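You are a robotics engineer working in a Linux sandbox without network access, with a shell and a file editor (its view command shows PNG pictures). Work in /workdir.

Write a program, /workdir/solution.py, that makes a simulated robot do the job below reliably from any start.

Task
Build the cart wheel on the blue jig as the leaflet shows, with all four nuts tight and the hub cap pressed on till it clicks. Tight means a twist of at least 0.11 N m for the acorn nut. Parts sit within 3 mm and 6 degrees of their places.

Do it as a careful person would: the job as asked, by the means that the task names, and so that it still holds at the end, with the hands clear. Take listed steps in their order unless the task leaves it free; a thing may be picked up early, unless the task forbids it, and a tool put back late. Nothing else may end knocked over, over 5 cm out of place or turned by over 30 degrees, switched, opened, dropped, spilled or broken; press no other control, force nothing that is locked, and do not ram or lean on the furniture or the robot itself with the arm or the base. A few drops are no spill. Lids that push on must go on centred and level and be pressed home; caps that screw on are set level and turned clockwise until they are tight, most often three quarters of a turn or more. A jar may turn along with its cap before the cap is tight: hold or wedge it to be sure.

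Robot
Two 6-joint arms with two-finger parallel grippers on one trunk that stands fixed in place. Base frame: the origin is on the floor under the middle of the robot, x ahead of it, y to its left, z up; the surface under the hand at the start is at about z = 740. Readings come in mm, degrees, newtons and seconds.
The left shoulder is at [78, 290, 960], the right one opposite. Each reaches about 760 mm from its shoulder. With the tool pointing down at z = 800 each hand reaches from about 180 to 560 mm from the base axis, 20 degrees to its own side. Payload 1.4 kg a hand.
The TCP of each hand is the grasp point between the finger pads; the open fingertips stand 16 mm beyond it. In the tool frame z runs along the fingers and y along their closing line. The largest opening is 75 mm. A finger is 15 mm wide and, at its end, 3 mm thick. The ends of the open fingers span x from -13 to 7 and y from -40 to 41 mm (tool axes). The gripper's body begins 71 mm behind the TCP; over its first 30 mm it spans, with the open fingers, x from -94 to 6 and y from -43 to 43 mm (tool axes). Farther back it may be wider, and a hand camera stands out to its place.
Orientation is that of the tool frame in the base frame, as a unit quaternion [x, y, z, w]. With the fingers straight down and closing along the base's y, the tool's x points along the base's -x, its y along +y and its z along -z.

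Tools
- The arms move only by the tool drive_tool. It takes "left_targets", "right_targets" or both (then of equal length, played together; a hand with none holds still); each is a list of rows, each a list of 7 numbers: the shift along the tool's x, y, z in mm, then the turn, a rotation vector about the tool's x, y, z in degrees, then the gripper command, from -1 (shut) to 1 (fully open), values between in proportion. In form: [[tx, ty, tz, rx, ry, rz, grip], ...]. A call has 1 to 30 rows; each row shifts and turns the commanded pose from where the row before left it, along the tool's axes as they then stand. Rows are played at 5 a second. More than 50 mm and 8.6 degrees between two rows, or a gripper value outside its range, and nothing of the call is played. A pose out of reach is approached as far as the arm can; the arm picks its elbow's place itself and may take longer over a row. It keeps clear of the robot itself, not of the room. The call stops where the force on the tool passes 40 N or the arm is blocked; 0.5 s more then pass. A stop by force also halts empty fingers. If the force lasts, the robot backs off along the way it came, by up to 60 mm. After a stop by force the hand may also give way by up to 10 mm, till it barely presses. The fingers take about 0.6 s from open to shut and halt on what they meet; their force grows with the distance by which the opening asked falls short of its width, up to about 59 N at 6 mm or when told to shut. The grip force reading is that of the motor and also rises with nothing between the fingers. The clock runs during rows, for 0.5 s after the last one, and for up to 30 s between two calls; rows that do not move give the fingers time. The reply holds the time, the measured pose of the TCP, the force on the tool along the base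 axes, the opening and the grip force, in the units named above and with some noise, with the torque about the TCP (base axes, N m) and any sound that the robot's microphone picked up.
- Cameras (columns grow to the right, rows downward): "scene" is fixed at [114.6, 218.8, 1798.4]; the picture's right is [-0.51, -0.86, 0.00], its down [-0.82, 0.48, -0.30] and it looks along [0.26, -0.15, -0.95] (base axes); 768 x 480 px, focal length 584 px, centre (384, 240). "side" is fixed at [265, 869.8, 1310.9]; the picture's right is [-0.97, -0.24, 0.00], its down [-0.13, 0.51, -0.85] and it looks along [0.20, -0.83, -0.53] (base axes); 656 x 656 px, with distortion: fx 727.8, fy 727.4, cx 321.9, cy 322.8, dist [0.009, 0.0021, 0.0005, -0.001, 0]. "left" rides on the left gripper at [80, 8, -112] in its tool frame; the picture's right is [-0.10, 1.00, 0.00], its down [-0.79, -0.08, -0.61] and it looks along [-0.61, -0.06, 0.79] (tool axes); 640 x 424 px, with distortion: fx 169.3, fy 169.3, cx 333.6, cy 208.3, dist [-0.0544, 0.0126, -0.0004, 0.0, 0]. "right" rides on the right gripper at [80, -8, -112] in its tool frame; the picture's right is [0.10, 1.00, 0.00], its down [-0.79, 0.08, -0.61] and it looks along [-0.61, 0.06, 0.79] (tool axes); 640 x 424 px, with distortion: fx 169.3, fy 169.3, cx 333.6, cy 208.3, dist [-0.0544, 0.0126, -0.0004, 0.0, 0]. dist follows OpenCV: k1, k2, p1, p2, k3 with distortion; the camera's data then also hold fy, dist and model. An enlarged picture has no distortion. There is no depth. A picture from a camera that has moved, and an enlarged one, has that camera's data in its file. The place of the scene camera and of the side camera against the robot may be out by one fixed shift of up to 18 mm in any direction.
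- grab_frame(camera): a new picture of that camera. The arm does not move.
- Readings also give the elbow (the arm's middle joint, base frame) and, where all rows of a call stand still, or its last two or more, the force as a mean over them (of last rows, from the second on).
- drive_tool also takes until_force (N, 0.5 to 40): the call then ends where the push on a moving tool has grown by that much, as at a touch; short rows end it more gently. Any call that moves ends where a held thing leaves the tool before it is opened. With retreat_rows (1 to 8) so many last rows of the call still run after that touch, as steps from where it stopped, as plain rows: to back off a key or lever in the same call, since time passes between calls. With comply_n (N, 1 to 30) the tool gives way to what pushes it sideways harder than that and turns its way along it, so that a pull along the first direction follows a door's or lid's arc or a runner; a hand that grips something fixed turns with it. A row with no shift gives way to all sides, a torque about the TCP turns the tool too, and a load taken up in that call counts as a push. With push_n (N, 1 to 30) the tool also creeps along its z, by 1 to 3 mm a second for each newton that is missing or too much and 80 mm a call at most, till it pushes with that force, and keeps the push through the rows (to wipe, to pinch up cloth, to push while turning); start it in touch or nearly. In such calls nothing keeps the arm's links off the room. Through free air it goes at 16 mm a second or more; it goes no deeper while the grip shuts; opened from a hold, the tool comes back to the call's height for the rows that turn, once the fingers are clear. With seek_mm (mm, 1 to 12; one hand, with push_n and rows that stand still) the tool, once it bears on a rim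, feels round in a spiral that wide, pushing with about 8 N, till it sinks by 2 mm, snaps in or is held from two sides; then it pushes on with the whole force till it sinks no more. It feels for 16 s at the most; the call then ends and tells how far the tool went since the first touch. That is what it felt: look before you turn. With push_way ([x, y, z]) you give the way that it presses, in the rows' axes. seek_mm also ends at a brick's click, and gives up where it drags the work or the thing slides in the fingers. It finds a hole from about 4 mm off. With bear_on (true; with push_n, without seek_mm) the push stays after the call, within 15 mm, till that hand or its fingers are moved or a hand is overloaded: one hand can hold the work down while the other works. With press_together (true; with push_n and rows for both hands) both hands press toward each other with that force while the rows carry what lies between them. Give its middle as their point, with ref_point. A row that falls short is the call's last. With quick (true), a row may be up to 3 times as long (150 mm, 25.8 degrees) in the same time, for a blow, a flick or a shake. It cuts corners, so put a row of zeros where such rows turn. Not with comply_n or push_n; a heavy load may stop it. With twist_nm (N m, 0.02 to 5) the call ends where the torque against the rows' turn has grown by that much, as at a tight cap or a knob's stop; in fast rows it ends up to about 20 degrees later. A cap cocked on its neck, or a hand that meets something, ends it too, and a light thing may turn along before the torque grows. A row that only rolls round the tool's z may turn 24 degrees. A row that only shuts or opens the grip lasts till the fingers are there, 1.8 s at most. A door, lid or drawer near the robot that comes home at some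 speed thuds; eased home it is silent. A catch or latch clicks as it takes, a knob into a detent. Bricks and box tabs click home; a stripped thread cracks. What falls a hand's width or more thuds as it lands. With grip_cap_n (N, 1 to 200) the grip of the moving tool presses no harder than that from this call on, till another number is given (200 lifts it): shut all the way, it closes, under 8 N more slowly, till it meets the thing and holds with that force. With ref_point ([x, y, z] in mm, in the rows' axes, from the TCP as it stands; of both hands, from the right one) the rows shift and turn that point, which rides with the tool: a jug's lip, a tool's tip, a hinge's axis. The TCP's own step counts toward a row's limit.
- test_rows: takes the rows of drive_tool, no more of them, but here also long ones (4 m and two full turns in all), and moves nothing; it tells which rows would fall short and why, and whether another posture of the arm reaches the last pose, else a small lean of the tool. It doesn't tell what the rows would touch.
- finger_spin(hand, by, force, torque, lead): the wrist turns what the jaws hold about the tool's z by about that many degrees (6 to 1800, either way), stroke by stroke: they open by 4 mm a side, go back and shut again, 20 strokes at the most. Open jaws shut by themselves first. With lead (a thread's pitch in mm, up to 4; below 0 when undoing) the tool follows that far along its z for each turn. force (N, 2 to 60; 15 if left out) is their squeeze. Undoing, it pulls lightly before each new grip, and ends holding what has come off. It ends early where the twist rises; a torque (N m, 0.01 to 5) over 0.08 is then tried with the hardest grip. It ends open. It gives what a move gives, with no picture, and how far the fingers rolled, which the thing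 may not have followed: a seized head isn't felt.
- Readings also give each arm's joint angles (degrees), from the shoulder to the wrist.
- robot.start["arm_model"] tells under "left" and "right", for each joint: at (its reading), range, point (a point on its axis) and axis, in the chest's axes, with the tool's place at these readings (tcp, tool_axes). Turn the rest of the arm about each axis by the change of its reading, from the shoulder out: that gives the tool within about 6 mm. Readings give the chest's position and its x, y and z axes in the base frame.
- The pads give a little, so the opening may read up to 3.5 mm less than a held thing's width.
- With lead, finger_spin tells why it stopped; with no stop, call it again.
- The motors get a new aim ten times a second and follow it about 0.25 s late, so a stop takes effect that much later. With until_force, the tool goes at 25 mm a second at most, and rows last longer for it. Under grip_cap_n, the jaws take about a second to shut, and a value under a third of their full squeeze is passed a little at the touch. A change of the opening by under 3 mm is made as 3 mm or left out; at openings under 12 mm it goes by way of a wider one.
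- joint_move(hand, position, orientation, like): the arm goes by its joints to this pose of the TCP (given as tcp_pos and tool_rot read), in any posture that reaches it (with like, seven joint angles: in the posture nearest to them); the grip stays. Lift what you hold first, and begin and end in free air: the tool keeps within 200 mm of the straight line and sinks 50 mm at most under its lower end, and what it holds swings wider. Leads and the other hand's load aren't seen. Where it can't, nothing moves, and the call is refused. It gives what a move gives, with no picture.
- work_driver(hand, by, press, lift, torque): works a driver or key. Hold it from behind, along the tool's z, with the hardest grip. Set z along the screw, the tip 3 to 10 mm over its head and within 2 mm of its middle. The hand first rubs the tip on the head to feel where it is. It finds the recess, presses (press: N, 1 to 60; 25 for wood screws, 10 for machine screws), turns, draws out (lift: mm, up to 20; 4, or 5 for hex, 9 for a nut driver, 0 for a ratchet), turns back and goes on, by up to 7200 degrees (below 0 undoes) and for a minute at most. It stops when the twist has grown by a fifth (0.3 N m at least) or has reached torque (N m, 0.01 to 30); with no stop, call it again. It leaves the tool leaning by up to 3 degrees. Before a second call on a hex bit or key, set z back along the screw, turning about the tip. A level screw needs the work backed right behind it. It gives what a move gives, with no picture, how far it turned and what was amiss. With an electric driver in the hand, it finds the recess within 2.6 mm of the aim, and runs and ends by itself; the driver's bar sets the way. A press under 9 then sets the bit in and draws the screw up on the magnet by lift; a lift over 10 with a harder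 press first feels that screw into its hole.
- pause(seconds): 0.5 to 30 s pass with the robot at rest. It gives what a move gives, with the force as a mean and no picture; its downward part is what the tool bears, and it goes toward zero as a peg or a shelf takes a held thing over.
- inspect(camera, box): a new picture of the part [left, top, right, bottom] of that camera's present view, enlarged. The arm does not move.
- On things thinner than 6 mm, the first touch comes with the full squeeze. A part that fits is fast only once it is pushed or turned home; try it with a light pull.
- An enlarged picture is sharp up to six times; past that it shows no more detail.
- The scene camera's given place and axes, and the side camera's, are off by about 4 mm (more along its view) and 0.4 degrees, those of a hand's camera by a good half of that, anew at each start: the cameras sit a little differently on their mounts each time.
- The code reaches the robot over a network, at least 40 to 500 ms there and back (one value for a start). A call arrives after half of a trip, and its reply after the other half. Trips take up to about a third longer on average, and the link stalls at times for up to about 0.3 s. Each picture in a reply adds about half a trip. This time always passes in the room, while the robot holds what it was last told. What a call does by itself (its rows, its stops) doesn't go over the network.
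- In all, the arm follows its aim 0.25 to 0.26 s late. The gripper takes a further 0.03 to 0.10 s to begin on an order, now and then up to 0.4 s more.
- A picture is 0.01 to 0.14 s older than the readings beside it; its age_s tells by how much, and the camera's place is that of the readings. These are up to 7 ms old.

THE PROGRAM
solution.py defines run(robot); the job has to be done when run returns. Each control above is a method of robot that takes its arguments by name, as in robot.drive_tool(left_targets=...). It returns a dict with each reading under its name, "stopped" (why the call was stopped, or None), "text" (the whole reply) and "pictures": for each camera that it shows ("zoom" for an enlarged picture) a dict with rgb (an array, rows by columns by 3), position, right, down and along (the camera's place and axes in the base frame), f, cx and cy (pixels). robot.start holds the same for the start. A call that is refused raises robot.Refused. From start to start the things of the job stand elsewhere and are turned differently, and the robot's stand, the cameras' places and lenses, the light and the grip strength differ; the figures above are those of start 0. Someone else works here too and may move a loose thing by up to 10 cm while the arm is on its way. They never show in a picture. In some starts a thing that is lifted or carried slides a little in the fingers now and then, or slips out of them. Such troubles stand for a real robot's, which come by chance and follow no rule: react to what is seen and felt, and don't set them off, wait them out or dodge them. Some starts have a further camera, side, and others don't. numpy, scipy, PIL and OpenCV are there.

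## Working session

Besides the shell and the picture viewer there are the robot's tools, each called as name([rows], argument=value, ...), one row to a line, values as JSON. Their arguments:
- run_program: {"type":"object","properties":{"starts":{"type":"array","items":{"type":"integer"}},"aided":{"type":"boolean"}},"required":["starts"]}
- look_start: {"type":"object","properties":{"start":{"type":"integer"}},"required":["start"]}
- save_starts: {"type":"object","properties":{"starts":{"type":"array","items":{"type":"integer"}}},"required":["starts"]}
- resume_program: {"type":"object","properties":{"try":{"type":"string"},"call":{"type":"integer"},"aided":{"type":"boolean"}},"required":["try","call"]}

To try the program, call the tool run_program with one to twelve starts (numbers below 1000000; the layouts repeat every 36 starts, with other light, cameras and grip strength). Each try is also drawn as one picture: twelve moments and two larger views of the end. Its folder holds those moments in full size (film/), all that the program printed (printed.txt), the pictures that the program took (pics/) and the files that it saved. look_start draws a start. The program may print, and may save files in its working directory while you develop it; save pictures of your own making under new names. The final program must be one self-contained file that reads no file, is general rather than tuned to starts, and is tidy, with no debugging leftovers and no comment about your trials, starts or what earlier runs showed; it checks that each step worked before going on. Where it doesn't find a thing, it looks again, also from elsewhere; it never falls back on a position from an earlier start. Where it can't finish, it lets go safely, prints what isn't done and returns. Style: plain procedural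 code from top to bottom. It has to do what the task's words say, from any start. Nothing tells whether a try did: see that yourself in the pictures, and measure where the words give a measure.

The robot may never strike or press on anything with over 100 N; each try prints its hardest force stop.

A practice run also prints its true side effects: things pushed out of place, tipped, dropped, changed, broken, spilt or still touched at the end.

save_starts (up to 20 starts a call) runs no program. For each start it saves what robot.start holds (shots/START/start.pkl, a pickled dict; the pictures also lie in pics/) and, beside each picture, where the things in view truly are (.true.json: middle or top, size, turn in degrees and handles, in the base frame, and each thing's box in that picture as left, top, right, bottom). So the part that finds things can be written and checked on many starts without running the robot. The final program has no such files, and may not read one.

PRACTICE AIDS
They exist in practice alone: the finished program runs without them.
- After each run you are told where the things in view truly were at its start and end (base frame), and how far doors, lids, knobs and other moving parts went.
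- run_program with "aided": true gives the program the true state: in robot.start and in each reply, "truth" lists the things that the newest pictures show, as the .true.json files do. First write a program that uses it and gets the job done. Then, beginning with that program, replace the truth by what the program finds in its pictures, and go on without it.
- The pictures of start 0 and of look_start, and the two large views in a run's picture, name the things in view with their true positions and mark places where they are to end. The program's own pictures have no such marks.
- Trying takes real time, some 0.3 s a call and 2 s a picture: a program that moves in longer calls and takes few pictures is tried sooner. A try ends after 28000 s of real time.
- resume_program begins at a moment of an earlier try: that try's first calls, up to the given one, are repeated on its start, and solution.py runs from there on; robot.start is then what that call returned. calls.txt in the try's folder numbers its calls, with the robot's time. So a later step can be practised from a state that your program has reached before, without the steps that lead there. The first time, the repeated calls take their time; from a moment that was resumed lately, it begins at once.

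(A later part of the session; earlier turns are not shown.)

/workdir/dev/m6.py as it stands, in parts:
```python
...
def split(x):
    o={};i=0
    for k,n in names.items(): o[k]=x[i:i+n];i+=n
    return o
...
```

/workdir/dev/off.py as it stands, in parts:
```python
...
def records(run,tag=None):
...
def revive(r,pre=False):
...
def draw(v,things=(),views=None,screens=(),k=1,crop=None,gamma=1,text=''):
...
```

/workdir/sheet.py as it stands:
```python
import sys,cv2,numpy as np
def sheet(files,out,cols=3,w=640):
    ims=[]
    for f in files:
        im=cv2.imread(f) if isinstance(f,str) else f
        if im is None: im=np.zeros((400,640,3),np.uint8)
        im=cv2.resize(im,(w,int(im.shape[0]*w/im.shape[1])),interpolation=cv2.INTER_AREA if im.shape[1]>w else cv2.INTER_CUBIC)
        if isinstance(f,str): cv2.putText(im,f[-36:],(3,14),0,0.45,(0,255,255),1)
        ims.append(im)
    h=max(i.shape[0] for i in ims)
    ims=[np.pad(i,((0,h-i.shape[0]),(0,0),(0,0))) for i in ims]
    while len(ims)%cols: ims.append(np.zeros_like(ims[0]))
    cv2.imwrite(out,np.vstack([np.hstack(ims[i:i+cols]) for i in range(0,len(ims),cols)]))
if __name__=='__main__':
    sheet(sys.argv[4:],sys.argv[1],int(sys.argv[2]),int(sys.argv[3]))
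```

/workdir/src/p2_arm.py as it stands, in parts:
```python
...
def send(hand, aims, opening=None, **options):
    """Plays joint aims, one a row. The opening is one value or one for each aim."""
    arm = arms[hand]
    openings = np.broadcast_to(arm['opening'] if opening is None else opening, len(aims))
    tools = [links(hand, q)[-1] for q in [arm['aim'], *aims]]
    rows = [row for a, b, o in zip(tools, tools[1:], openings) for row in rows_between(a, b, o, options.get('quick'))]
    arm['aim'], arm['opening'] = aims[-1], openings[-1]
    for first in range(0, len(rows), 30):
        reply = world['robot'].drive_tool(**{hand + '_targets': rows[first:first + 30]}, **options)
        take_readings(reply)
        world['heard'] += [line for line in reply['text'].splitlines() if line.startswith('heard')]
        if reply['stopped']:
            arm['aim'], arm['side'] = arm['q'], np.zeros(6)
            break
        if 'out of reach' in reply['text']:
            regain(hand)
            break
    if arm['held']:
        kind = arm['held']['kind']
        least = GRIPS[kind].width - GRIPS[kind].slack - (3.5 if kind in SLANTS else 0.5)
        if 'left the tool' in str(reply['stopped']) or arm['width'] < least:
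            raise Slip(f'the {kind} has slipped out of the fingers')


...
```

```bash
cd /workdir; for s in 131 132; do echo "== $s"; W=170 ./lg 066_start$s | awk '/STEP 1[0-3]/{p=1} p' | grep -v "line \|sight\|enter\|lead\|identify\|yellow\|areas" | cut -c1-150 | awk '/DROP lift/{p=1} p' | head -n 75; done; grep -h CHECKPOINT runs/06[356]_*/log.txt | grep " 10 "
```

```text
== 131
[576|839s] DROP lift [614.02 126.73 772.97]
[577|841s] SLIP [614.13 126.67 772.54]
[582|849s] grasp washer ((-8.010430662116205), 'left', (-15), 30, 0)
[584|854s] find_again washer 0.96 72 [-3.78 -0.17 7.1 0.05 -0.19 -0.]
[584|854s] grasp washer ((-8.155725350785895), 'left', (-15), 30, 0)
[587|857s] find_again washer 0.91 76 [0.29 0.06 -0.32 0.08 0.04 0.]
[589|859s] find_again washer 0.91 78 [-0.41 0.11 0.13 0.14 0.03 -0.]
[591|861s] find_again washer 0.93 80 [0. 0.11 -0.52 0.16 0.08 0.]
[591|861s] landed [-0.94 0.57 -3.27]
[593|864s] find_again washer 0.91 78 [0.04 0.04 -0.11 0.2 0.1 -0.]
[593|864s] landed [-0.82 0.53 -3.16]
[595|866s] find_again washer 0.92 78 [0.01 0.04 0.12 0.15 0.08 -0.]
[595|866s] landed [-0.88 0.53 -3.09]
[597|868s] find_again washer 0.92 78 [0.23 -0.02 -0.01 0.19 0.09 -0.]
[597|868s] landed [-0.87 0.53 -3.08]
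[599|871s] find_again washer 0.92 78 [0.05 0.01 -0.08 0.19 0.11 -0.]
[599|871s] landed [-0.94 0.54 -3.03]
[602|875s] grasp washer ((-5.1045366443167755), 'left', (-65.16658029671277), 48, 0)
[604|881s] find_again washer 0.88 73 [8.38 11.46 -2.04 -0.06 0.04 -0.]
[604|881s] grasp washer ((-5.256354301207319), 'left', (-60.166580296712766), 48, 0)
[606|884s] find_again washer 0.81 62 [-0.52 0.12 0.3 -0.13 0.03 0.]
[610|888s] find_again washer 0.74 64 [-0.23 0.58 0.95 -0.19 0.06 -0.]
[616|895s] at grasp [0.42 -0.9 1.87]
[618|900s] closed 16.80 [-0.17 -0.61 1.31] [-1.6 0.3 0.3]
[620|902s] in hand 16.80 0.83 48 [-0.15 0.31 -0.62 0.52 0.32 0.01] [-1.3 -0.1 -1.7]
[622|907s] ASIDE [357. 503.62 740. 0. 0. 34.43] 263 -2.20 [-36.72 25.16 140.34 -19.03 89.7 -2.68]
[625|915s] touch 6.42 4.33
[626|917s] touch 5 0.36
[632|926s] grasp washer ((-4.855807359635465), 'left', (35), 30, 0)
[634|932s] find_again washer 0.91 70 [-0.95 -0.62 -1.8 0.29 0.13 0.]
[634|932s] grasp washer ((-4.8310731797133375), 'left', (35), 30, 0)
[636|935s] find_again washer 0.94 77 [0.48 0.59 0.6 0.27 0.13 0.]
[639|938s] find_again washer 0.94 78 [-0.21 -0.4 0.01 0.25 0.33 -0.]
[642|941s] find_again washer 0.92 78 [-0.58 -0.53 -0.54 0.17 0.48 -0.]
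[642|941s] landed [0.24 -0.2 0.26]
[642|941s] at grasp [0.24 -0.2 0.26]
[643|944s] closed 16.80 [-0.36 -1.56 0.55] [-2.1 -1.9 6.1]
[645|946s] in hand 16.80 0.94 65 [0.48 0.36 -0.21 0.08 -0.15 0.] [-1.1 0.7 -2.5]
[672|982s] RESTS washer [-1.01 0.99 -0.24 -0.34 -0.13 -0.] 1.00
[672|982s] CHECKPOINT 11 real 1424 cpu 135
[672|982s] STEP 11 ('washer', (28.28, 28.28))
[672|982s] grasp washer ((-14.542418266505447), 'left', (-45), 42, 0)
[674|988s] find_again washer 0.92 74 [-8.19 0.89 5.64 0.05 -0.01 -0.]
[674|988s] grasp washer ((-18.284901376452773), 'left', (-60), 42, 0)
[677|992s] find_again washer 0.85 72 [0.74 -0.12 0.03 0.08 -0.08 0.]
[682|998s] find_again washer 0.86 74 [-0.08 -0.1 -0.6 0.25 0.04 -0.]
[690|1007s] find_again washer 0.81 71 [0.89 -0.77 -0.49 0.28 0.19 -0.]
[690|1007s] landed [-3.03 -3.34 -8.29]
[698|1016s] find_again washer 0.80 71 [2.06 -2.31 -0.71 0.11 0.07 -0.]
[698|1016s] landed [-2.11 -3.48 -8.43]
[706|1025s] find_again washer 0.90 72 [3.87 -1.9 -0.08 0.06 0.06 -0.]
[706|1025s] landed [-2.53 -3.51 -8.3]
[714|1034s] find_again washer 0.95 64 [2.12 -2.08 -0.09 0.17 0.07 -0.]
[714|1034s] landed [-2.14 -3.61 -8.55]
[722|1044s] find_again washer 0.88 57 [1.72 -1.05 0.4 0.18 -0.14 0.]
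[722|1044s] landed [-3.77 -3.36 -8.04]
[725|1049s] grasp washer ((-6.3548722285901444), 'left', (-60.166580296712766), 42, 0)
[727|1055s] find_again washer 0.65 54 [14.9 -17.82 -5.81 -0.01 0.05 0.]
[727|1055s] grasp washer ((-10.13919705124767), 'left', (-60.166580296712766), 48, 0)
[732|1062s] find_again washer 0.76 38 [3.91 -7.34 -4.19 -0.03 0.35 0.]
[737|1067s] find_again washer 0.90 29 [0.64 -3.51 -2.45 0.1 0.05 -0.]
[749|1081s] at grasp [-1.24 -1.91 -0.12]
[751|1086s] closed 8.80 [0.16 -1.51 -0.31] [-2.4 -0.6 1.3]
[765|1110s] STRAY [619.78 124.93 741.55] 0.37 -126.62 [1.0, 0.95, 1.0] -2.30 [0.36 0.39 0.04]
[765|1110s] grasp washer ((-14.184436961660484), 'left', (0), 42, 0)
[767|1120s] find_again washer 0.85 69 [0.85 0.1 -4.02 0.05 -0.14 0.]
[767|1120s] grasp washer ((-13.536883497706144), 'left', (0), 42, 0)
[770|1124s] find_again washer 0.83 72 [1.14 -0.76 2.02 0.08 0.01 0.]
[775|1129s] find_again washer 0.83 76 [-0.56 0.06 -1.56 -0.12 -0.05 -0.]
[783|1138s] find_again washer 0.80 76 [-0.01 0.04 -0.44 -0.03 -0.02 -0.]
[783|1138s] landed [-6.72 1.99 -8.9]
[791|1147s] find_again washer 0.77 75 [-0.56 0.56 -0.01 0.22 -0.25 -0.]
[791|1147s] landed [-6.4 1.6 -8.62]
[799|1156s] find_again washer 0.79 77 [-0.18 0.38 -0.21 0.3 -0.23 -0.]
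[799|1156s] landed [-7.83 1.64 -8.39]
== 132
[539|727s] DROP lift [637.83 124.66 781.9]
[540|728s] SLIP [639.25 124.42 783.56]
[545|736s] grasp washer ((-5.644883030303635), 'left', (-68.08785801624197), 48, 0)
[547|742s] find_again washer 0.89 72 [3.5 -0.57 -1.62 0.11 0.04 -0.]
[547|742s] grasp washer ((-5.754997620986704), 'left', (-68.08785801624197), 48, 0)
[551|747s] find_again washer 0.76 69 [0.4 -0.68 0.78 -0.04 -0.18 -0.]
[553|748s] find_again washer 0.78 64 [-0.72 0.28 -0.88 -0.05 0. 0.]
[557|753s] at grasp [0.03 -0.43 1.7]
[559|757s] closed 16.80 [-1.16 -2.87 -0.92] [-3.8 -0.9 0.]
[561|759s] in hand 16.80 0.92 52 [-0.02 0.19 -1.69 0.09 0.14 0.] [0.2 -0.2 -1.2]
[563|764s] ASIDE [519.83 503.07 740. 0. 0. 23.83] 249 -2.24 [-22.88 44.35 101.54 -2.84 88.19 2.14]
[566|774s] touch 5.08 0.51
[572|782s] grasp washer ((-4.6077648099701385), 'left', (25), 30, 0)
[574|787s] find_again washer 0.85 72 [-0.37 -0.87 0.13 0.31 0.02 0.]
[574|787s] grasp washer ((-4.590441260451571), 'left', (25), 30, 0)
[576|789s] find_again washer 0.91 79 [0.48 0.17 -0.33 0.41 0.15 -0.]
[578|791s] find_again washer 0.93 80 [-0.64 -0.34 0.12 0.23 0.35 -0.]
[581|794s] find_again washer 0.92 80 [-0.18 0.13 -0.22 0.26 0.36 -0.]
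[581|794s] landed [-0.72 -0.13 0.15]
[581|794s] at grasp [-0.72 -0.13 0.15]
[582|797s] closed 16.70 [-1.07 -1.38 0.45] [-4.6 -1.6 3.9]
[584|798s] in hand 16.70 0.91 67 [0.73 0.33 -0.15 0.03 -0.09 0.] [-0.3 -0.4 -2.1]
[615|834s] RESTS washer [-1.06 0.44 -0.16 0.19 -0.24 7.31] 0.95
[615|834s] CHECKPOINT 11 real 1260 cpu 129
[615|834s] STEP 11 ('washer', (28.28, 28.28))
[615|834s] grasp washer ((-7.442103264125785), 'left', (-63.08785801624197), 48, 0)
[617|840s] find_again washer 0.93 69 [4.68 -2.59 -2.26 -0.09 -0.14 -0.]
[617|840s] grasp washer ((-7.520358997199216), 'left', (-63.08785801624197), 48, 0)
[621|846s] find_again washer 0.81 68 [0.5 1.45 1.35 0.02 -0.16 -0.]
[626|850s] find_again washer 0.76 63 [-1.02 -0.2 -0.07 -0.04 0.01 -0.]
[632|857s] at grasp [0.46 0.16 1.93]
[634|861s] closed 17.70 [0.22 0.15 1.57] [-2.2 0. -0.3]
[636|863s] in hand 17.70 0.91 49 [0.11 -0.27 -0.48 0.07 0.01 0.] [-0.5 0.2 -2.8]
[637|865s] DROP lift [639.56 207.03 774.65]
[638|866s] SLIP [639.8 206.64 776.64]
[651|888s] STRAY [641.61 208.4 752.75] 39.90 -6.93 [0.73, 0.79, 0.83] 0 [0.37 0.82 0.5]
[651|888s] grasp washer ((-7.8838583146711585), 'left', (-63.08785801624197), 48, 0)
[653|901s] find_again washer 0.92 72 [4.15 -0.52 -2.31 -0.07 0.04 0.]
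[653|901s] grasp washer ((-8.332804103527437), 'left', (-58.08785801624197), 48, 0)
[655|903s] find_again washer 0.87 63 [0.12 -0.02 2.06 0.07 -0.11 0.]
[659|907s] find_again washer 0.86 64 [-0.46 -0.15 -0.59 0.04 -0.04 -0.]
[661|909s] at grasp [0.59 -0.38 1.22]
[663|914s] closed 17.90 [0.59 -0.69 1.22] [-2. 0.3 -0.1]
[665|916s] in hand 17.90 0.92 51 [-0.09 0.05 0.18 0.04 0.05 0.] [0.1 -0.1 -2.9]
[667|920s] ASIDE [504.06 504.28 740. 0. 0. 24.7] 240 -2.24 [-23.44 42.14 105.92 -4.99 88.19 2.13]
[670|928s] touch 4 0.11
[676|937s] grasp washer ((-6.073445456209431), 'left', (25), 42, 0)
[678|942s] find_again washer 0.90 72 [-0.21 -0.36 -1.23 0.48 -0.14 0.]
[678|942s] grasp washer ((-6.073778145009484), 'left', (25), 42, 0)
[682|946s] find_again washer 0.87 73 [0.31 0.01 0.81 0.3 0.2 -0.]
[684|948s] find_again washer 0.89 72 [-0.56 -0.08 -0.24 0.3 0.48 0.]
[687|951s] find_again washer 0.93 74 [-0.56 -0.13 -0.64 0.35 0.59 -0.]
[687|951s] landed [0.21 0.34 -0.04]
[687|951s] at grasp [0.21 0.34 -0.04]
[688|954s] closed 16.80 [-1.43 -0.69 -0.29] [-3.5 -1.7 4.]
[690|956s] in hand 16.80 0.95 55 [2.92 1.41 0.08 0.16 -0.31 -0.] [0.5 0.2 -3.4]
[707|977s] RESTS washer [-1.12 -0.21 -0.03 0.41 0.05 -0.48] 1.00
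[707|977s] CHECKPOINT 12 real 1463 cpu 147
[707|977s] STEP 12 ('washer', (-28.28, -28.28))
[707|977s] grasp fallen washer ((-1.9019489642991982), 'left', (-6.932962159801974), 36, 0)
[709|982s] find_again fallen washer 0.55 56 [5.02 -1.09 -2.91 0.35 -0.16 -0.]
[709|982s] grasp fallen washer ((-2.0652889231260847), 'left', (-6.932560464671582), 36, 0)
[713|986s] find_again fallen washer 0.25 63 [1.82 -0.13 2.04 -0.02 -0.03 -0.]
[718|990s] find_again fallen washer 0.31 70 [-2.24 0.18 -0.85 0.13 -0.11 -0.]
[724|997s] at grasp [-0.8 -0.07 -2.21]
[725|1000s] closed 18.00 [0.74 -1.29 -1.96] [1.7 -0.9 1.]
[727|1002s] in hand 18.00 0.88 50 [3.1 -0.07 0.67 0.03 -4.8 0.05] [1.6 0.4 -2.9]
[729|1006s] ASIDE [517.92 503.72 740. 0. 0. 23.98] 247 -2.25 [-23.05 44.12 101.97 -2.98 87.95 2.09]
[732|1015s] touch 4.25 0.54
[738|1023s] grasp washer ((-4.471467655005578), 'left', (25), 18, 0)
[740|1028s] find_again washer 0.94 72 [-0.23 -0.74 0.19 0.2 0.13 -0.]
[740|1028s] grasp washer ((-4.469606672063802), 'left', (25), 18, 0)
[742|1030s] find_again washer 0.86 82 [0.16 -0.09 -0.06 0.28 0. 0.]
[744|1032s] find_again washer 0.89 81 [0.07 0.09 -0.25 0.24 0.02 0.]
[748|1036s] find_again washer 0.87 82 [-0.12 -0.01 -0.07 0.27 -0.03 -0.]
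[524|737s] CHECKPOINT 10 real 1085 cpu 93
[579|750s] CHECKPOINT 10 real 1098 cpu 105
[536|692s] CHECKPOINT 10 real 1045 cpu 104
[527|921s] CHECKPOINT 10 real 1288 cpu 94
[529|694s] CHECKPOINT 10 real 1033 cpu 103
[765|1048s] CHECKPOINT 10 real 1520 cpu 130
[560|809s] CHECKPOINT 10 real 1165 cpu 120
[521|696s] CHECKPOINT 10 real 1050 cpu 117
[522|675s] CHECKPOINT 10 real 1048 cpu 103
[696|1005s] CHECKPOINT 10 real 1462 cpu 167
```

```bash
cd /workdir; W=150 ./lg 066_start132 | awk -F'[[|]' '$2>760 && $2<1130' | grep -v "line \|sight\|enter\|lead\|identify\|yellow\|areas" | head -n 90
```

```text
[769|1067s] grasp washer ((-11.970204261148956), 'left', (-75), 48, 0)
[771|1075s] find_again washer 0.92 72 [-2.06 -0.06 -2.14 0.1 0.19 0.]
[771|1075s] grasp washer ((-11.445468266633736), 'left', (-75), 48, 0)
[773|1077s] find_again washer 0.84 66 [0.38 -0.4 0.32 0.15 0.12 -0.]
[776|1080s] find_again washer 0.87 63 [0.83 -1.65 0.8 -0.18 -0.08 0.]
[781|1085s] find_again washer 0.84 65 [-1.29 1.79 -1.22 0.22 0.16 0.]
[781|1085s] landed [-1.95 -0.7 -0.43]
[781|1085s] at grasp [-1.95 -0.7 -0.43]
[782|1087s] closed 18.00 [-3.45 -3.05 -0.08] [-4.1 0.4 3.1]
[784|1089s] in hand 18.00 0.86 58 [-0.05 0.23 0.06 0.42 0.22 -0.01] [-0.2 -0.1 -3.3]
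[786|1095s] ASIDE [506.97 504.51 740. 0. 0. 24.59] 234 -2.24 [-23.74 42.65 104.88 -4.45 88.17 2.08]
[789|1103s] touch 7.75 4.24
[795|1112s] grasp washer ((-4.483026830191379), 'left', (25), 18, 0)
[797|1116s] find_again washer 0.89 72 [-1.87 -0.81 0.23 0.26 0.05 -0.]
[797|1116s] grasp washer ((-4.481644922129954), 'left', (25), 18, 0)
[799|1119s] find_again washer 0.83 82 [0.38 0.1 -0. 0.3 -0.11 0.]
[803|1122s] find_again washer 0.92 83 [0.29 -0.22 0.15 0.28 -0.04 -0.]
[805|1125s] find_again washer 0.90 82 [-0.31 -0.02 -0.31 0.26 0.05 -0.]
[805|1125s] landed [0.75 -0.07 0.33]
[805|1125s] at grasp [0.75 -0.07 0.33]
[806|1128s] closed 18.00 [0.79 -0.59 0.63] [-5.4 -2.2 3.8]
[808|1129s] in hand 18.00 1.00 68 [0.42 0.19 -0.31 0.23 -0.39 -0.] [0.7 0.4 -3.3]
[829|1156s] RESTS washer [-0.66 0.08 -0.7 0.12 -0.74 -0.61] 0.90
[829|1156s] CHECKPOINT 13 real 1727 cpu 165
[829|1156s] STEP 13 ('washer', (-28.28, 28.28))
[829|1156s] grasp washer ((-12.41494633511052), 'left', (-30), 36, 0)
[831|1162s] find_again washer 0.75 76 [-5.57 0.87 6.54 0.07 -0.06 0.]
[831|1162s] grasp washer ((-13.227925751838258), 'left', (-40), 36, 0)
[833|1164s] find_again washer 0.68 77 [0.23 -0.56 -0.2 -0.08 -0.06 -0.]
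[837|1168s] find_again washer 0.63 76 [0.43 -0.63 -0.49 -0.06 0.06 -0.]
[841|1172s] find_again washer 0.55 76 [-0.17 -0.06 -0.1 -0.09 -0.01 0.]
[841|1172s] landed [-0.64 -0.76 -1.87]
[843|1174s] find_again washer 0.57 78 [0.31 -0.31 -0.39 -0.08 0.16 -0.]
[843|1174s] landed [-1.16 -1.2 -0.75]
[843|1174s] at grasp [-1.16 -1.2 -0.75]
[844|1177s] >> stopped in row 1 (left hand): the held thing left the tool; the commanded pose is now the measured one
[844|1177s] closed 0.00 [-5.08 -1.47 -2.1] [0.4 -0.2 -0.4]
[849|1184s] grasp washer ((-13.002530800867396), 'left', (-10), 30, 0)
[851|1190s] find_again failed 0.41
[862|1208s] STRAY [635.41 129.97 747.33] 0.55 -79.80 [0.79, 0.8, 0.75] 0 [0.37 0.75 0.45]
[862|1208s] grasp washer ((-10.135374872272607), 'left', (-45), 36, 0)
[864|1220s] find_again washer 0.54 70 [0.59 -1.25 -1.09 -0.12 -0.06 -0.]
[864|1220s] grasp washer ((-10.251325194503426), 'left', (-45), 36, 0)
[866|1222s] find_again washer 0.38 75 [3.82 -2.48 -0.77 0.24 0.09 -0.]
[871|1226s] find_again washer 0.44 76 [1.26 -1.84 -1.03 -0.12 0.18 -0.]
[879|1235s] find_again washer 0.33 78 [-0.29 0.4 0.03 0.03 0.09 -0.]
[879|1235s] landed [-2. -1.12 -2.27]
[887|1243s] find_again washer 0.35 78 [-0.21 0.34 0.22 -0.05 0.06 0.]
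[887|1243s] landed [-2.5 -1.08 -2.07]
[895|1251s] find_again washer 0.38 78 [-0.16 0.31 0.11 0.01 0.06 -0.]
[895|1251s] landed [-3.31 -1.29 -1.94]
[903|1260s] find_again washer 0.35 76 [1.05 -1.32 -1.83 -0.14 0.09 0.]
[903|1260s] landed [0.01 -1.03 -3.47]
[911|1268s] find_again washer 0.36 78 [-0.53 0.77 0.09 -0.19 0.06 -0.]
[911|1268s] landed [-1.33 -0.22 -3.29]
[911|1268s] at grasp [-1.33 -0.22 -3.29]
[912|1271s] closed 0.00 [-3.57 0.9 -3.2] [-2.1 -0.1 4.5]
[925|1294s] STRAY [634.2 131.99 747.53] 0.47 -74.77 [0.76, 0.8, 0.77] 0 [0.17 0.34 0.37]
[925|1294s] grasp washer ((-11.359802269949432), 'left', (-5), 30, 0)
[927|1304s] find_again washer 0.44 72 [2.42 -0.21 -0.27 0.07 0.09 -0.]
[927|1304s] grasp washer ((-10.294276060107565), 'left', (-10), 30, 0)
[930|1308s] find_again washer 0.36 78 [3.02 -1.37 -0.87 -0.01 0.15 0.]
[933|1311s] find_again washer 0.29 80 [-0.28 0.26 0.08 -0.03 0.14 0.]
[935|1313s] find_again washer 0.28 80 [-1.43 0.44 -1.28 -0.03 0.11 -0.]
[935|1313s] landed [-1. 0.06 -2.01]
[937|1315s] find_again failed 0.24
[937|1315s] landed [-1.01 0.06 -1.74]
[939|1317s] find_again failed 0.24
[939|1317s] landed [-1.27 0.08 -1.7]
[941|1319s] find_again washer 0.29 80 [2.36 -0.5 -1.68 -0.05 0.12 0.]
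[941|1319s] landed [1.15 -0.01 -3.27]
[949|1327s] find_again washer 0.26 80 [2.51 -0.74 -1.5 -0.05 0.12 0.]
[949|1327s] landed [0.58 -0.24 -4.64]
[949|1327s] at grasp [0.58 -0.24 -4.64]
[950|1331s] closed 0.00 [-2.35 0.99 -4.74] [-3.9 0.4 2.7]
[963|1352s] STRAY [633.23 130.65 747.07] 0.29 -78.12 [0.81, 0.81, 0.71] 0 [0.16 0.3 0.15]
[963|1352s] grasp washer ((-12.832115345025414), 'left', (-45), 36, 0)
[965|1362s] find_again washer 0.56 71 [0.68 -1.35 -0.24 -0.13 -0.05 0.]
[965|1362s] grasp washer ((-12.907905176842155), 'left', (-45), 36, 0)
[967|1365s] find_again washer 0.42 75 [0.67 -0.4 -0.62 0.18 0.01 -0.]
[972|1369s] find_again washer 0.44 77 [1.76 -3.36 0.38 0.13 0.03 0.]
[980|1378s] find_again washer 0.39 77 [0.49 -1.71 -2.99 -0. 0.18 -0.]
[980|1378s] landed [0.06 -2.35 -6.5]
[988|1386s] find_again washer 0.31 76 [1.22 -2.16 -0.53 -0.09 0.06 0.]
[988|1386s] landed [-0.11 -1.77 -5.69]
[996|1394s] find_again washer 0.31 78 [-0.79 0.52 -0.02 -0.13 0.06 0.]
[996|1394s] landed [-3.45 -1.65 -3.41]
[1004|1402s] find_again washer 0.38 78 [-0.21 0.43 0.3 0.03 0.13 0.]
[1004|1402s] landed [-3.57 -1.21 -3.08]
[1012|1410s] find_again washer 0.38 77 [2.14 -0.16 -1.98 -0.08 0.08 0.]
```

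```bash
cd /workdir; cat dev/pics.py dev/raw.py dev/off.py; python dev/pics.py 066_start131 593 690 783 1809
```

```text
# pics.py run call call ... : the pictures taken at (or first after) those calls
exec(open('dev/off.py').read())
run='runs/'+sys.argv[1];R=records(run,'fit');ims=[]
for c in map(int,sys.argv[2:]):
    rs=[r for r in R if r['call']>=c];r=[x for x in rs if x['call']==rs[0]['call']][-1]
    V,T=revive(r)
    for v in V: ims.append(draw(v,[] if os.environ.get('RAW') else T[:r['n']],V,T[r['n']:],gamma=float(os.environ.get('G',1)))[::-1,::-1].copy());cv2.putText(ims[-1],f"{r['call']} {v['hand']}",(3,16),0,.55,(0,255,255),1)
sheet(ims,'v/a.png',int(os.environ.get('C',3)),int(os.environ.get('W',480)))
# raw.py run n n ... : saved zoom pictures by number, turned upright
import sys,os,cv2
sys.path.insert(0,'/workdir'); os.chdir('/workdir')
from sheet import sheet
ims=[]
for n in sys.argv[2:]:
    im=cv2.imread(f'runs/{sys.argv[1]}/pics/{int(n):03d}_zoom.png')[::-1,::-1].copy(); cv2.putText(im,n,(3,22),0,.8,(0,255,255),2); ims.append(im)
sheet(ims,'v/a.png',int(os.environ.get('C',3)),int(os.environ.get('W',520)))
# offline helpers
import sys,glob,pickle,copy,time,os
os.chdir('/workdir');sys.path.insert(0,'/workdir')
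for _f in sorted(glob.glob('src/p[0-9]*.py')): exec(compile(open(_f).read(),_f,'exec'))
for _f in glob.glob('v/[ab].png'): os.remove(_f)
np.set_printoptions(precision=2,suppress=True,linewidth=200)
from sheet import sheet
def dbg(*a): print(*[f'{x:.2f}' if isinstance(x,(float,np.floating)) else x for x in a])
def keep(*a,**k): pass
import functools
@functools.lru_cache(None)
def records(run,tag=None):
    run=run if run.startswith('runs') else 'runs/'+run;out=[]
    with open(run+'/views.pkl','rb') as f:
        while True:
            try: r=pickle.load(f)
            except (EOFError,pickle.UnpicklingError): break
            r['run']=run
            if tag in (None,r['tag']): out.append(r)
    return out
def revive(r,pre=False):
    for h in SIDE: arms.setdefault(h,{})['mount']=r['mounts'][h]
    global hand_pose
    if "patch" not in arms["left"]: hand_pose=lambda h:np.eye(4)
    nv=len(r['views']);V,T=(r['pre'][:nv],r['pre'][nv:]) if pre else (r['views'],r['things'])
    fs=sorted(glob.glob(r['run']+'/pics/*_zoom.png'),key=lambda f:int(f.split('/')[-1].split('_')[0]))
    if len(fs)>max(v['n'] for x in records(r['run']) for v in x['views']) and not os.path.exists(r['run']+'/state_cal.pkl'): fs=fs[1:]
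    V=[dict({'mount':r['mounts'][v['hand']],**copy.deepcopy(v)},rgb=cv2.imread(fs[v['n']-1])[...,::-1].copy(),slopes={}) for v in V]
    T=[dict(copy.deepcopy(t),shape=(BUILT_SHAPES if t['kind'] in BUILT_SHAPES and 'seat' in t and abs(t['pose'][2,3]-t['seat'][2,3])<.3 else SHAPES)[t['kind']] if t['kind'] in SHAPES else finger_shape(V[0]['width'])) for t in T]
    return V,T
def draw(v,things=(),views=None,screens=(),k=1,crop=None,gamma=1,text=''):
    im=(255*(v['rgb'][...,::-1]/255.)**gamma).astype('u1');im=cv2.resize(im,None,fx=k,fy=k,interpolation=cv2.INTER_CUBIC);views=views or [v];box=None
    for t in things:
        sc=[*things,*screens]+([fingers_of(u) for u in views] if t['kind']!='fingers' else [])
        p,s,n=visible_edges(v,t,views,sc)
        if not len(p): continue
        d,w=nearest_edges(v,s,n,2)
        for u,g in zip(s,(abs(d)<1.3)&(w>.5)): cv2.circle(im,tuple(int(x) for x in (u+.5)*k*8-4),8,(0,255,0) if g else (255,0,255),-1,cv2.LINE_AA,3)
        if t is crop: box=s
    if box is not None:
        lo,hi=box.min(0)*k,box.max(0)*k;m=(lo+hi)/2;r=int((hi-lo).max()*.7+10);im=cv2.getRectSubPix(im,(2*r,2*r),(float(m[0]),float(m[1])))
        im=cv2.resize(im,(400,400),interpolation=cv2.INTER_AREA if r>200 else cv2.INTER_CUBIC)
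    cv2.putText(im,f"{v['call']} {text}",(3,16),0,.55,(0,255,255),1);return im
import json
def rawview(run,n,hand,width=75):
    d=json.load(open(f'runs/{run}/pics/{n:03d}_zoom.json'));eye=camera_frame(d);s=SIDE[hand]
    mount=camera_frame(dict(position=[80,8*s,-112],right=[-.1*s,1,0],down=[-.79,-.08*s,-.61],along=[-.61,-.06*s,.79]))
    return dict(hand=hand,pose=eye@inv(mount),mount=mount,width=width,slopes={},rgb=cv2.imread(f'runs/{run}/pics/{n:03d}_zoom.png')[...,::-1].copy(),f=d['f'],centre=np.array([d['cx'],d['cy']])-.5,call=n)
```

View /workdir/v/a.png

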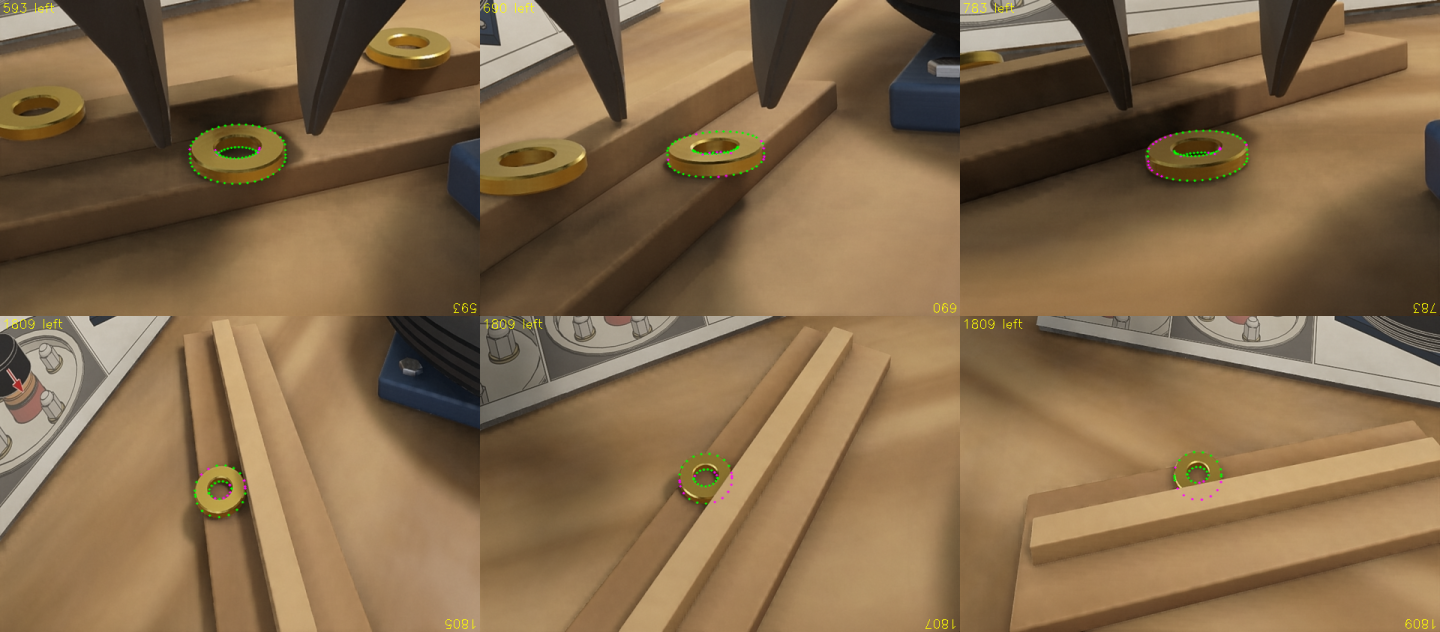

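```bash
cd /workdir; for r in runs/05[0-9]_* runs/06[01]_*; do n=$(grep -v "wheel is built\|on purpose" $r/printed.txt | tr '\n' ';' | sed 's/has slipped out of the fingers/SLIP/g' | cut -c1-150); echo "${r#runs/}: $n"; done | awk -F': ' '{if($2=="") e++; else print} END {print e" clean"}'
```

```text
052_start39: the red rim half SLIP;
052_start41: the spacer SLIP;TROUBLE 5 Trouble('no spacer was found');
052_start44: the tyre hangs askew in the fingers;
052_start45: the nut does not go into its place;
052_start53: the washer does not go into its place;
052_start55: the white rim half SLIP;
053_start72: TROUBLE 2 Abort();
055_start41: the spacer SLIP;
058_start108: the tyre hangs askew in the fingers;
058_start121: the white rim half SLIP;
058_start122: the red rim half SLIP;
058_start125: the washer SLIP;
059_start20: the upper bearing SLIP;
059_start24: the white rim half is not to be seen in the fingers;the washer SLIP;
059_start30: the red rim half SLIP;
060_start32: the tyre hangs askew in the fingers;
060_start33: the red rim half does not go into its place;Stopped: no washer was found.;Not done: washer, nut, nut, nut, nut, seal, cap;
060_start34: Stopped: no cap was found.;Not done: cap;
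061_start1028: the washer SLIP;the washer SLIP;TROUBLE 13 Trouble('no washer was found');
061_start1032: the tyre hangs askew in the fingers;
061_start1041: the washer SLIP;
061_start69: TROUBLE 15 Trouble('no hand can take the fallen nut');
061_start70: the lower bearing SLIP;the washer SLIP;TROUBLE 13 Abort();
41 clean
```

```bash
cd /workdir; for s in 69 133; do echo "== $s"; W=140 ./lg 066_start$s | awk '/STEP 10/{p=1} p' | grep  "STEP\|DROP\|STRAY\|landed\|closed\|SLIP\|RESTS\|] grasp" | awk '/landed/{n++; if(n%5!=1) next} !/landed/{n=0} {print}' | head -n 75; done
```

```text
== 69
[696|1005s] STEP 10 ('washer', (28.28, -28.28))
[696|1005s] grasp washer ((-4.3488456789475505), 'left', (20), 30, 0)
[698|1011s] grasp washer ((-4.361501082940724), 'left', (20), 30, 0)
[707|1020s] landed [-1.6 0.1 0.18]
[708|1023s] closed 16.80 [-1.93 -1.46 0.19] [-3.5 -0.4 4.7]
[712|1035s] DROP wheel [547.57 31.64 847.18]
[713|1037s] SLIP [546.82 31.06 847.08]
[717|1040s] RESTS washer [-0.82 -0.18 -2.7 0.07 0.13 -52.98] 0.45
[727|1059s] STRAY [548.14 60.37 788.71] 0.74 -175.22 [0.85, 0.73, 0.58] -0.96 [0.17 0.42 0.35]
[727|1059s] grasp washer ((-9.11962592333545), 'left', (-15), 42, 0)
[729|1071s] grasp washer ((-9.13073899378274), 'left', (-15), 42, 0)
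[745|1088s] landed [-3.31 1.36 -3.25]
[778|1126s] closed 0.00 [-2.4 0.87 -1.19] [-2.1 2. 2.6]
[789|1144s] STRAY [553.78 61.22 788.79] 1.28 -167.52 [0.91, 0.73, 0.71] -1.07 [0.11 0.15 0.24]
[789|1144s] grasp washer ((-7.681770703956573), 'left', (-30), 42, 0)
[791|1157s] grasp washer ((-7.681253294405332), 'left', (-30), 42, 0)
[799|1165s] landed [-2.11 -0.71 -3.3]
[822|1192s] closed 16.80 [-3.06 -0.5 -0.11] [-3.3 2.1 3.1]
[841|1213s] RESTS washer [-1.14 -0.32 -0.21 0.21 -0.22 0.4] 0.97
[841|1213s] STEP 11 ('washer', (28.28, 28.28))
[841|1213s] grasp washer ((-6.337415527249272), 'left', (25), 42, 0)
[843|1221s] grasp washer ((-6.338490156752021), 'left', (25), 42, 0)
[850|1229s] landed [0.08 0.1 -0.12]
[851|1231s] closed 16.80 [0.14 -0.24 0.11] [-1.6 -1.5 2.7]
[854|1239s] DROP stud [545.33 80.89 832.92]
[855|1240s] SLIP [546.09 79.29 833.35]
[859|1244s] RESTS washer [-0.93 -0.08 -2.19 -0.06 -0.05 -53.26] 0.50
[868|1259s] STRAY [567.58 58.46 788.67] 0.45 20.67 [0.91, 0.89, 0.93] -1.22 [0. 0. 0.]
[868|1259s] grasp washer ((-15.248039143218342), 'left', (15), 30, 0)
[870|1268s] grasp washer ((-16.8677030687402), 'left', (15), 36, 0)
[888|1287s] landed [0.67 -0.69 -5.3]
[921|1325s] closed 0.00 [-2.31 3.63 -3.92] [-4.2 2. 4.]
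[932|1343s] STRAY [563.16 64.05 788.73] 0.88 -12.20 [0.85, 0.88, 0.91] -1.31 [0. 0. 0.]
[932|1343s] grasp washer ((-14.700548628292005), 'left', (15), 30, 0)
[934|1354s] grasp washer ((-14.706471172287989), 'left', (15), 30, 0)
[943|1364s] landed [1.06 -0.52 0.22]
[944|1366s] closed 16.80 [0.73 -0.12 0.59] [-5. 3.3 2.7]
[945|1368s] SLIP [560.26 65.98 808.65]
[956|1386s] STRAY [568.54 64.7 788.65] 0.35 -51.07 [0.83, 0.94, 0.91] -1.04 [0. 0. 0.]
[956|1386s] grasp washer ((-18.28540871295579), 'left', (15), 30, 0)
[958|1397s] grasp washer ((-16.18875584798448), 'left', (15), 30, 0)
[971|1411s] landed [0.63 -0.29 -5.88]
[1004|1448s] closed 0.00 [-1.11 3.11 -4.97] [-7.4 3.7 3.7]
[1015|1466s] STRAY [568.44 64.41 788.68] 0.54 -71.52 [0.83, 0.96, 0.9] -0.89 [0. 0. 0.]
[1015|1466s] grasp washer ((-23.10439836743985), 'left', (15), 30, 0)
[1017|1478s] grasp washer ((-20.776315775796625), 'left', (15), 30, 0)
[1031|1492s] landed [1.15 0.14 -5.87]
[1064|1530s] closed 0.00 [-0.08 6.13 -3.62] [-3. 1.3 4.1]
[1075|1548s] STRAY [568.58 64.27 788.68] 0.54 -38.94 [0.83, 0.9, 0.89] -1.10 [0. 0. 0.]
[1075|1548s] grasp washer ((-25.951884260113697), 'left', (15), 30, 0)
[1077|1559s] grasp washer ((-23.920453622984276), 'left', (15), 30, 0)
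[1092|1575s] landed [-1.01 2.33 -7.49]
[1125|1613s] closed 0.00 [-2.93 9.55 -6.71] [-2.2 0.2 11.]
[1136|1632s] STRAY [568.6 63.68 788.62] 0.12 -152.09 [0.84, 0.92, 0.0] -1.01 [0. 0. 0.]
[1136|1632s] grasp washer ((-28.65642728514663), 'left', (10), 30, 0)
[1138|1641s] grasp washer ((-27.345557034025283), 'left', (10), 30, 0)
[1152|1655s] landed [0.08 1.39 -6.23]
[1185|1692s] closed 0.00 [-1.52 8.91 -6.34] [-6.9 2.8 9.6]
[1196|1711s] STRAY [568.86 63.89 788.64] 0.29 -15.43 [0.81, 0.9, 0.0] -1.20 [0. 0. 0.]
[1196|1711s] grasp washer ((-29.558756071828224), 'left', (-5), 30, 0)
[1198|1722s] grasp washer ((-28.423302727111118), 'left', (10), 30, 0)
[1212|1738s] landed [-0.26 0.92 -6.54]
[1245|1775s] closed 0.00 [-1.09 9.62 -6.17] [-4.7 0.5 12.1]
[1256|1793s] STRAY [568.71 63.85 788.64] 0.31 -131.72 [0.82, 0.94, 0.0] -1.14 [0.11 0.13 0.13]
[1262|1811s] STRAY [568.67 64.28 788.66] 0.43 42.80 [0.79, 0.94, 0.88] -1.12 [0.23 0.15 0.1]
[1272|1835s] STRAY [568.69 64.36 788.72] 0.83 -71.01 [0.83, 0.94, 0.93] -1.22 [0. 0. 0.]
[1278|1853s] STRAY [568.74 64.31 788.67] 0.73 -27.45 [0.83, 0.92, 0.93] -1.39 [0.17 0.14 0.12]
[1288|1876s] STRAY [568.61 64.36 788.66] 0.41 -103.38 [0.8, 0.9, 0.93] -1.07 [0. 0. 0.]
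[1294|1893s] STRAY [568.71 64.34 788.67] 0.45 -25.73 [0.78, 0.96, 0.93] -1.31 [0.16 0.13 0.11]
[1346|1979s] grasp washer ((-6.260489073399302), 'left', (20), 42, 0)
[1348|1983s] grasp washer ((-6.255335901722763), 'left', (20), 42, 0)
[1357|1993s] landed [0.43 -0.26 0.12]
[1358|1995s] closed 16.80 [0.47 -1.28 0.42] [-1.8 -0.2 3.5]
[1385|2028s] RESTS washer [0.08 0.87 -0.54 -0.11 -0.27 -0.37] 0.80
[1385|2028s] STEP 12 ('washer', (-28.28, -28.28))
== 133
[522|675s] STEP 10 ('washer', (28.28, -28.28))
[522|675s] grasp washer ((-4.3258022682632635), 'left', (-50.61077205392115), 42, 0)
[524|680s] grasp washer ((-4.327477724779362), 'left', (-50.61077205392115), 42, 0)
[536|696s] closed 16.90 [-0.8 1.04 1.84] [-0.5 -0.4 -0.9]
[540|706s] DROP way [547.32 109.2 847.37]
[541|707s] SLIP [547.64 109.78 847.11]
[546|713s] grasp washer ((-4.755846558784734), 'left', (-10), 42, 0)
[548|718s] grasp washer ((-4.734534671204795), 'left', (-10), 42, 0)
[555|725s] landed [0.78 -0.6 0.06]
[556|728s] closed 16.70 [0.59 -0.59 0.16] [-1.4 1.7 3.3]
[589|764s] RESTS washer [-1.08 0.81 -0.18 -0.3 -0.04 -2.77] 0.93
[589|764s] STEP 11 ('washer', (28.28, 28.28))
[589|764s] grasp washer ((-5.5515394609224655), 'left', (-50.61077205392115), 42, 0)
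[591|770s] grasp washer ((-5.615194412571805), 'left', (-50.61077205392115), 42, 0)
[603|785s] closed 16.90 [0.7 -0.06 1.88] [3.5 1.1 -0.8]
[606|792s] DROP wheel [489.52 26.32 847.8]
[607|793s] SLIP [489.51 26.03 847.91]
[618|811s] STRAY [489.57 26.96 789.] 2.70 170.34 [0.67, 0.54, 0.88] -0.36 [0.28 0.51 0.27]
[618|811s] grasp washer ((-10.301497333277917), 'left', (-35), 48, 0)
[620|824s] grasp washer ((-10.218123309620433), 'left', (-35), 48, 0)
[630|834s] landed [-2.53 0.68 -3.6]
[656|864s] closed 0.00 [-3.98 -0.34 -0.42] [-2. 1.8 2.8]
[667|882s] STRAY [483.22 30.4 788.94] 2.35 -7.98 [0.81, 0.71, 0.6] -1.31 [0.23 0.15 0.09]
[667|882s] grasp washer ((-12.917566936000336), 'right', (5), 42, 0)
[670|900s] grasp washer ((-12.905073820840583), 'right', (5), 42, 0)
[679|910s] landed [0.62 -0.6 0.08]
[680|914s] closed 6.40 [-1.95 -7.86 -0.7] [-4.5 -3.2 1.5]
[692|936s] STRAY [472.64 35.12 790.96] 26.99 -19.24 [0.27, 0.27, 0.31] -0.85 [0.27 0.27 0.14]
[698|954s] STRAY [471.3 35.89 789.08] 3.24 11.72 [0.66, 0.6, 0.52] -0.71 [0.2 0.16 0.25]
[698|954s] grasp washer ((-11.364344002567186), 'left', (-25), 24, 0)
[700|966s] grasp washer ((-11.296060880947632), 'left', (-25), 24, 0)
[712|978s] landed [1.4 -0.58 -0.43]
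[713|981s] closed 16.70 [1.17 -0.53 0.21] [-0.8 0.8 4.4]
[737|1005s] RESTS washer [-1.07 0.75 -0.21 0.11 0.02 -0.34] 0.68
[737|1005s] STEP 12 ('washer', (-28.28, -28.28))
[737|1005s] grasp washer ((-6.794313692978454), 'left', (-50.61077205392115), 48, 0)
[739|1011s] grasp washer ((-6.790918710905505), 'left', (-50.61077205392115), 48, 0)
[749|1024s] closed 16.90 [-0.4 -0.03 1.67] [-1.3 0.1 -0.3]
[752|1027s] DROP lift [644.22 237.72 770.7]
[753|1029s] SLIP [645.65 238.07 771.86]
[758|1036s] grasp washer ((-6.824808738660899), 'left', (-50.61077205392115), 48, 0)
[760|1042s] grasp washer ((-6.803515838190858), 'left', (-50.61077205392115), 48, 0)
[772|1057s] closed 16.90 [1.03 0.71 2.21] [2.2 0.1 -0.1]
[785|1081s] grasp washer ((-6.3701906419648076), 'left', (35), 18, 0)
[787|1086s] grasp washer ((-6.467770901337252), 'left', (35), 18, 0)
[802|1101s] landed [-1.19 1.05 0.14]
[803|1104s] closed 16.90 [-1.23 -0.68 0.45] [-2.6 -2.1 6.4]
[806|1111s] SLIP [450.62 121.61 846.07]
[811|1117s] grasp washer ((-6.380852227199443), 'left', (-10), 18, 0)
[813|1122s] grasp washer ((-6.300033322224357), 'left', (-10), 18, 0)
[821|1130s] landed [1.2 -0.1 0.68]
[822|1133s] closed 16.90 [1.18 0.01 0.6] [-2.1 1.2 5.2]
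[851|1165s] RESTS washer [-1.2 0.22 -0.28 0.06 -0.47 -5.54] 0.94
[851|1165s] STEP 13 ('washer', (-28.28, 28.28))
[851|1165s] grasp washer ((-4.607471843471339), 'left', (-50.61077205392115), 42, 0)
[853|1172s] grasp washer ((-4.765903619130565), 'left', (-45.61077205392115), 42, 0)
[866|1188s] closed 16.90 [-0.8 -1.61 0.9] [2.7 0.2 0.6]
[869|1194s] DROP wheel [542.53 20.72 848.38]
[870|1196s] SLIP [542.49 20.77 847.95]
[881|1213s] STRAY [533.88 34.11 801.12] 74.79 18.73 [0.28, 0.34, 0.23] 0 [0.56 1. 1.47]
[888|1234s] STRAY [540.55 21.13 799.04] 55.90 -0.43 [0.27, 0.4, 0.24] 0 [1.99 1.65 1.5]
[898|1260s] STRAY [533.81 34.36 800.91] 74.75 24.80 [0.17, 0.24, 0.31] 0 [0.36 0.85 0.8]
[905|1280s] STRAY [545.73 25.21 790.71] 46.87 -2.34 [0.23, 0.29, 0.25] -0.28 [1.81 0.91 2.5]
[915|1306s] STRAY [533.59 34.57 801.53] 76.04 22.77 [0.29, 0.25, 0.31] 0 [1. 0.55 1.54]
[922|1328s] STRAY [543.21 33.27 790.08] 45.91 36.68 [0.39, 0.22, 0.26] -1.68 [1. 2.11 1.35]
[979|1435s] STRAY [533.69 34.2 801.45] 72.74 23.76 [0.21, 0.3, 0.28] 0 [0.83 1.01 1.81]
[986|1456s] STRAY [545.03 25.49 792.24] 45.65 12.22 [0.25, 0.35, 0.22] -0.89 [1.13 1.05 1.46]
[996|1482s] STRAY [533.58 34.47 801.11] 73.06 20.69 [0.19, 0.29, 0.29] 0 [0.37 1.22 1.37]
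[1003|1504s] STRAY [543.71 21.76 794.22] 44.73 4.21 [0.24, 0.31, 0.18] 0 [0.13 1.12 1.24]
[1013|1529s] STRAY [536.19 32.18 803.28] 78.60 117.33 [0.33, 0.18, 0.31] 0 [1.53 2.42 1.51]
[1020|1550s] STRAY [542.06 24.72 796.06] 44.45 1.89 [0.24, 0.22, 0.28] 0 [1.69 3.29 2.02]
[1078|1663s] STRAY [533.92 34.12 801.04] 70.24 21.63 [0.26, 0.36, 0.27] 0 [0.94 0.77 1.68]
[1085|1684s] STRAY [545.9 25.22 790.65] 45.95 -1.84 [0.33, 0.29, 0.18] -0.34 [1.85 1.05 2.56]
[1095|1711s] STRAY [535.13 33.1 801.48] 33.16 20.97 [0.16, 0.23, 0.24] 0 [3.32 1.77 3.93]
[1102|1732s] STRAY [540.05 20.87 799.02] 56.35 4.14 [0.34, 0.35, 0.27] 0 [2.12 1.84 1.29]
```

```bash
cd /workdir; cat > dev/pics2.py <<'E'
# pics2.py run:call ... : pictures with ALL washers drawn
exec(open('dev/off.py').read())
ims=[]
for a in sys.argv[1:]:
    run,c=a.split(':');R=records(run,'fit');c=int(c)
    rs=[r for r in R if r['call']>=c];r=[x for x in rs if x['call']==rs[0]['call']][-1]
    V,T=revive(r)
    for v in V: ims.append(draw(v,[] if os.environ.get('RAW') else [t for t in T if 'washer' in t['kind']],V,[])[::-1,::-1].copy());cv2.putText(ims[-1],f"{run[-3:]} {r['call']} {v['hand']}",(3,16),0,.55,(0,0,255),1)
sheet(ims,'v/a.png',int(os.environ.get('C',3)),int(os.environ.get('W',480)))
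E
python dev/pics2.py 066_start69:745 066_start69:799 066_start69:888 066_start133:630 066_start133:679 066_start133:712 066_start133:881
```

```text
(no output)
```

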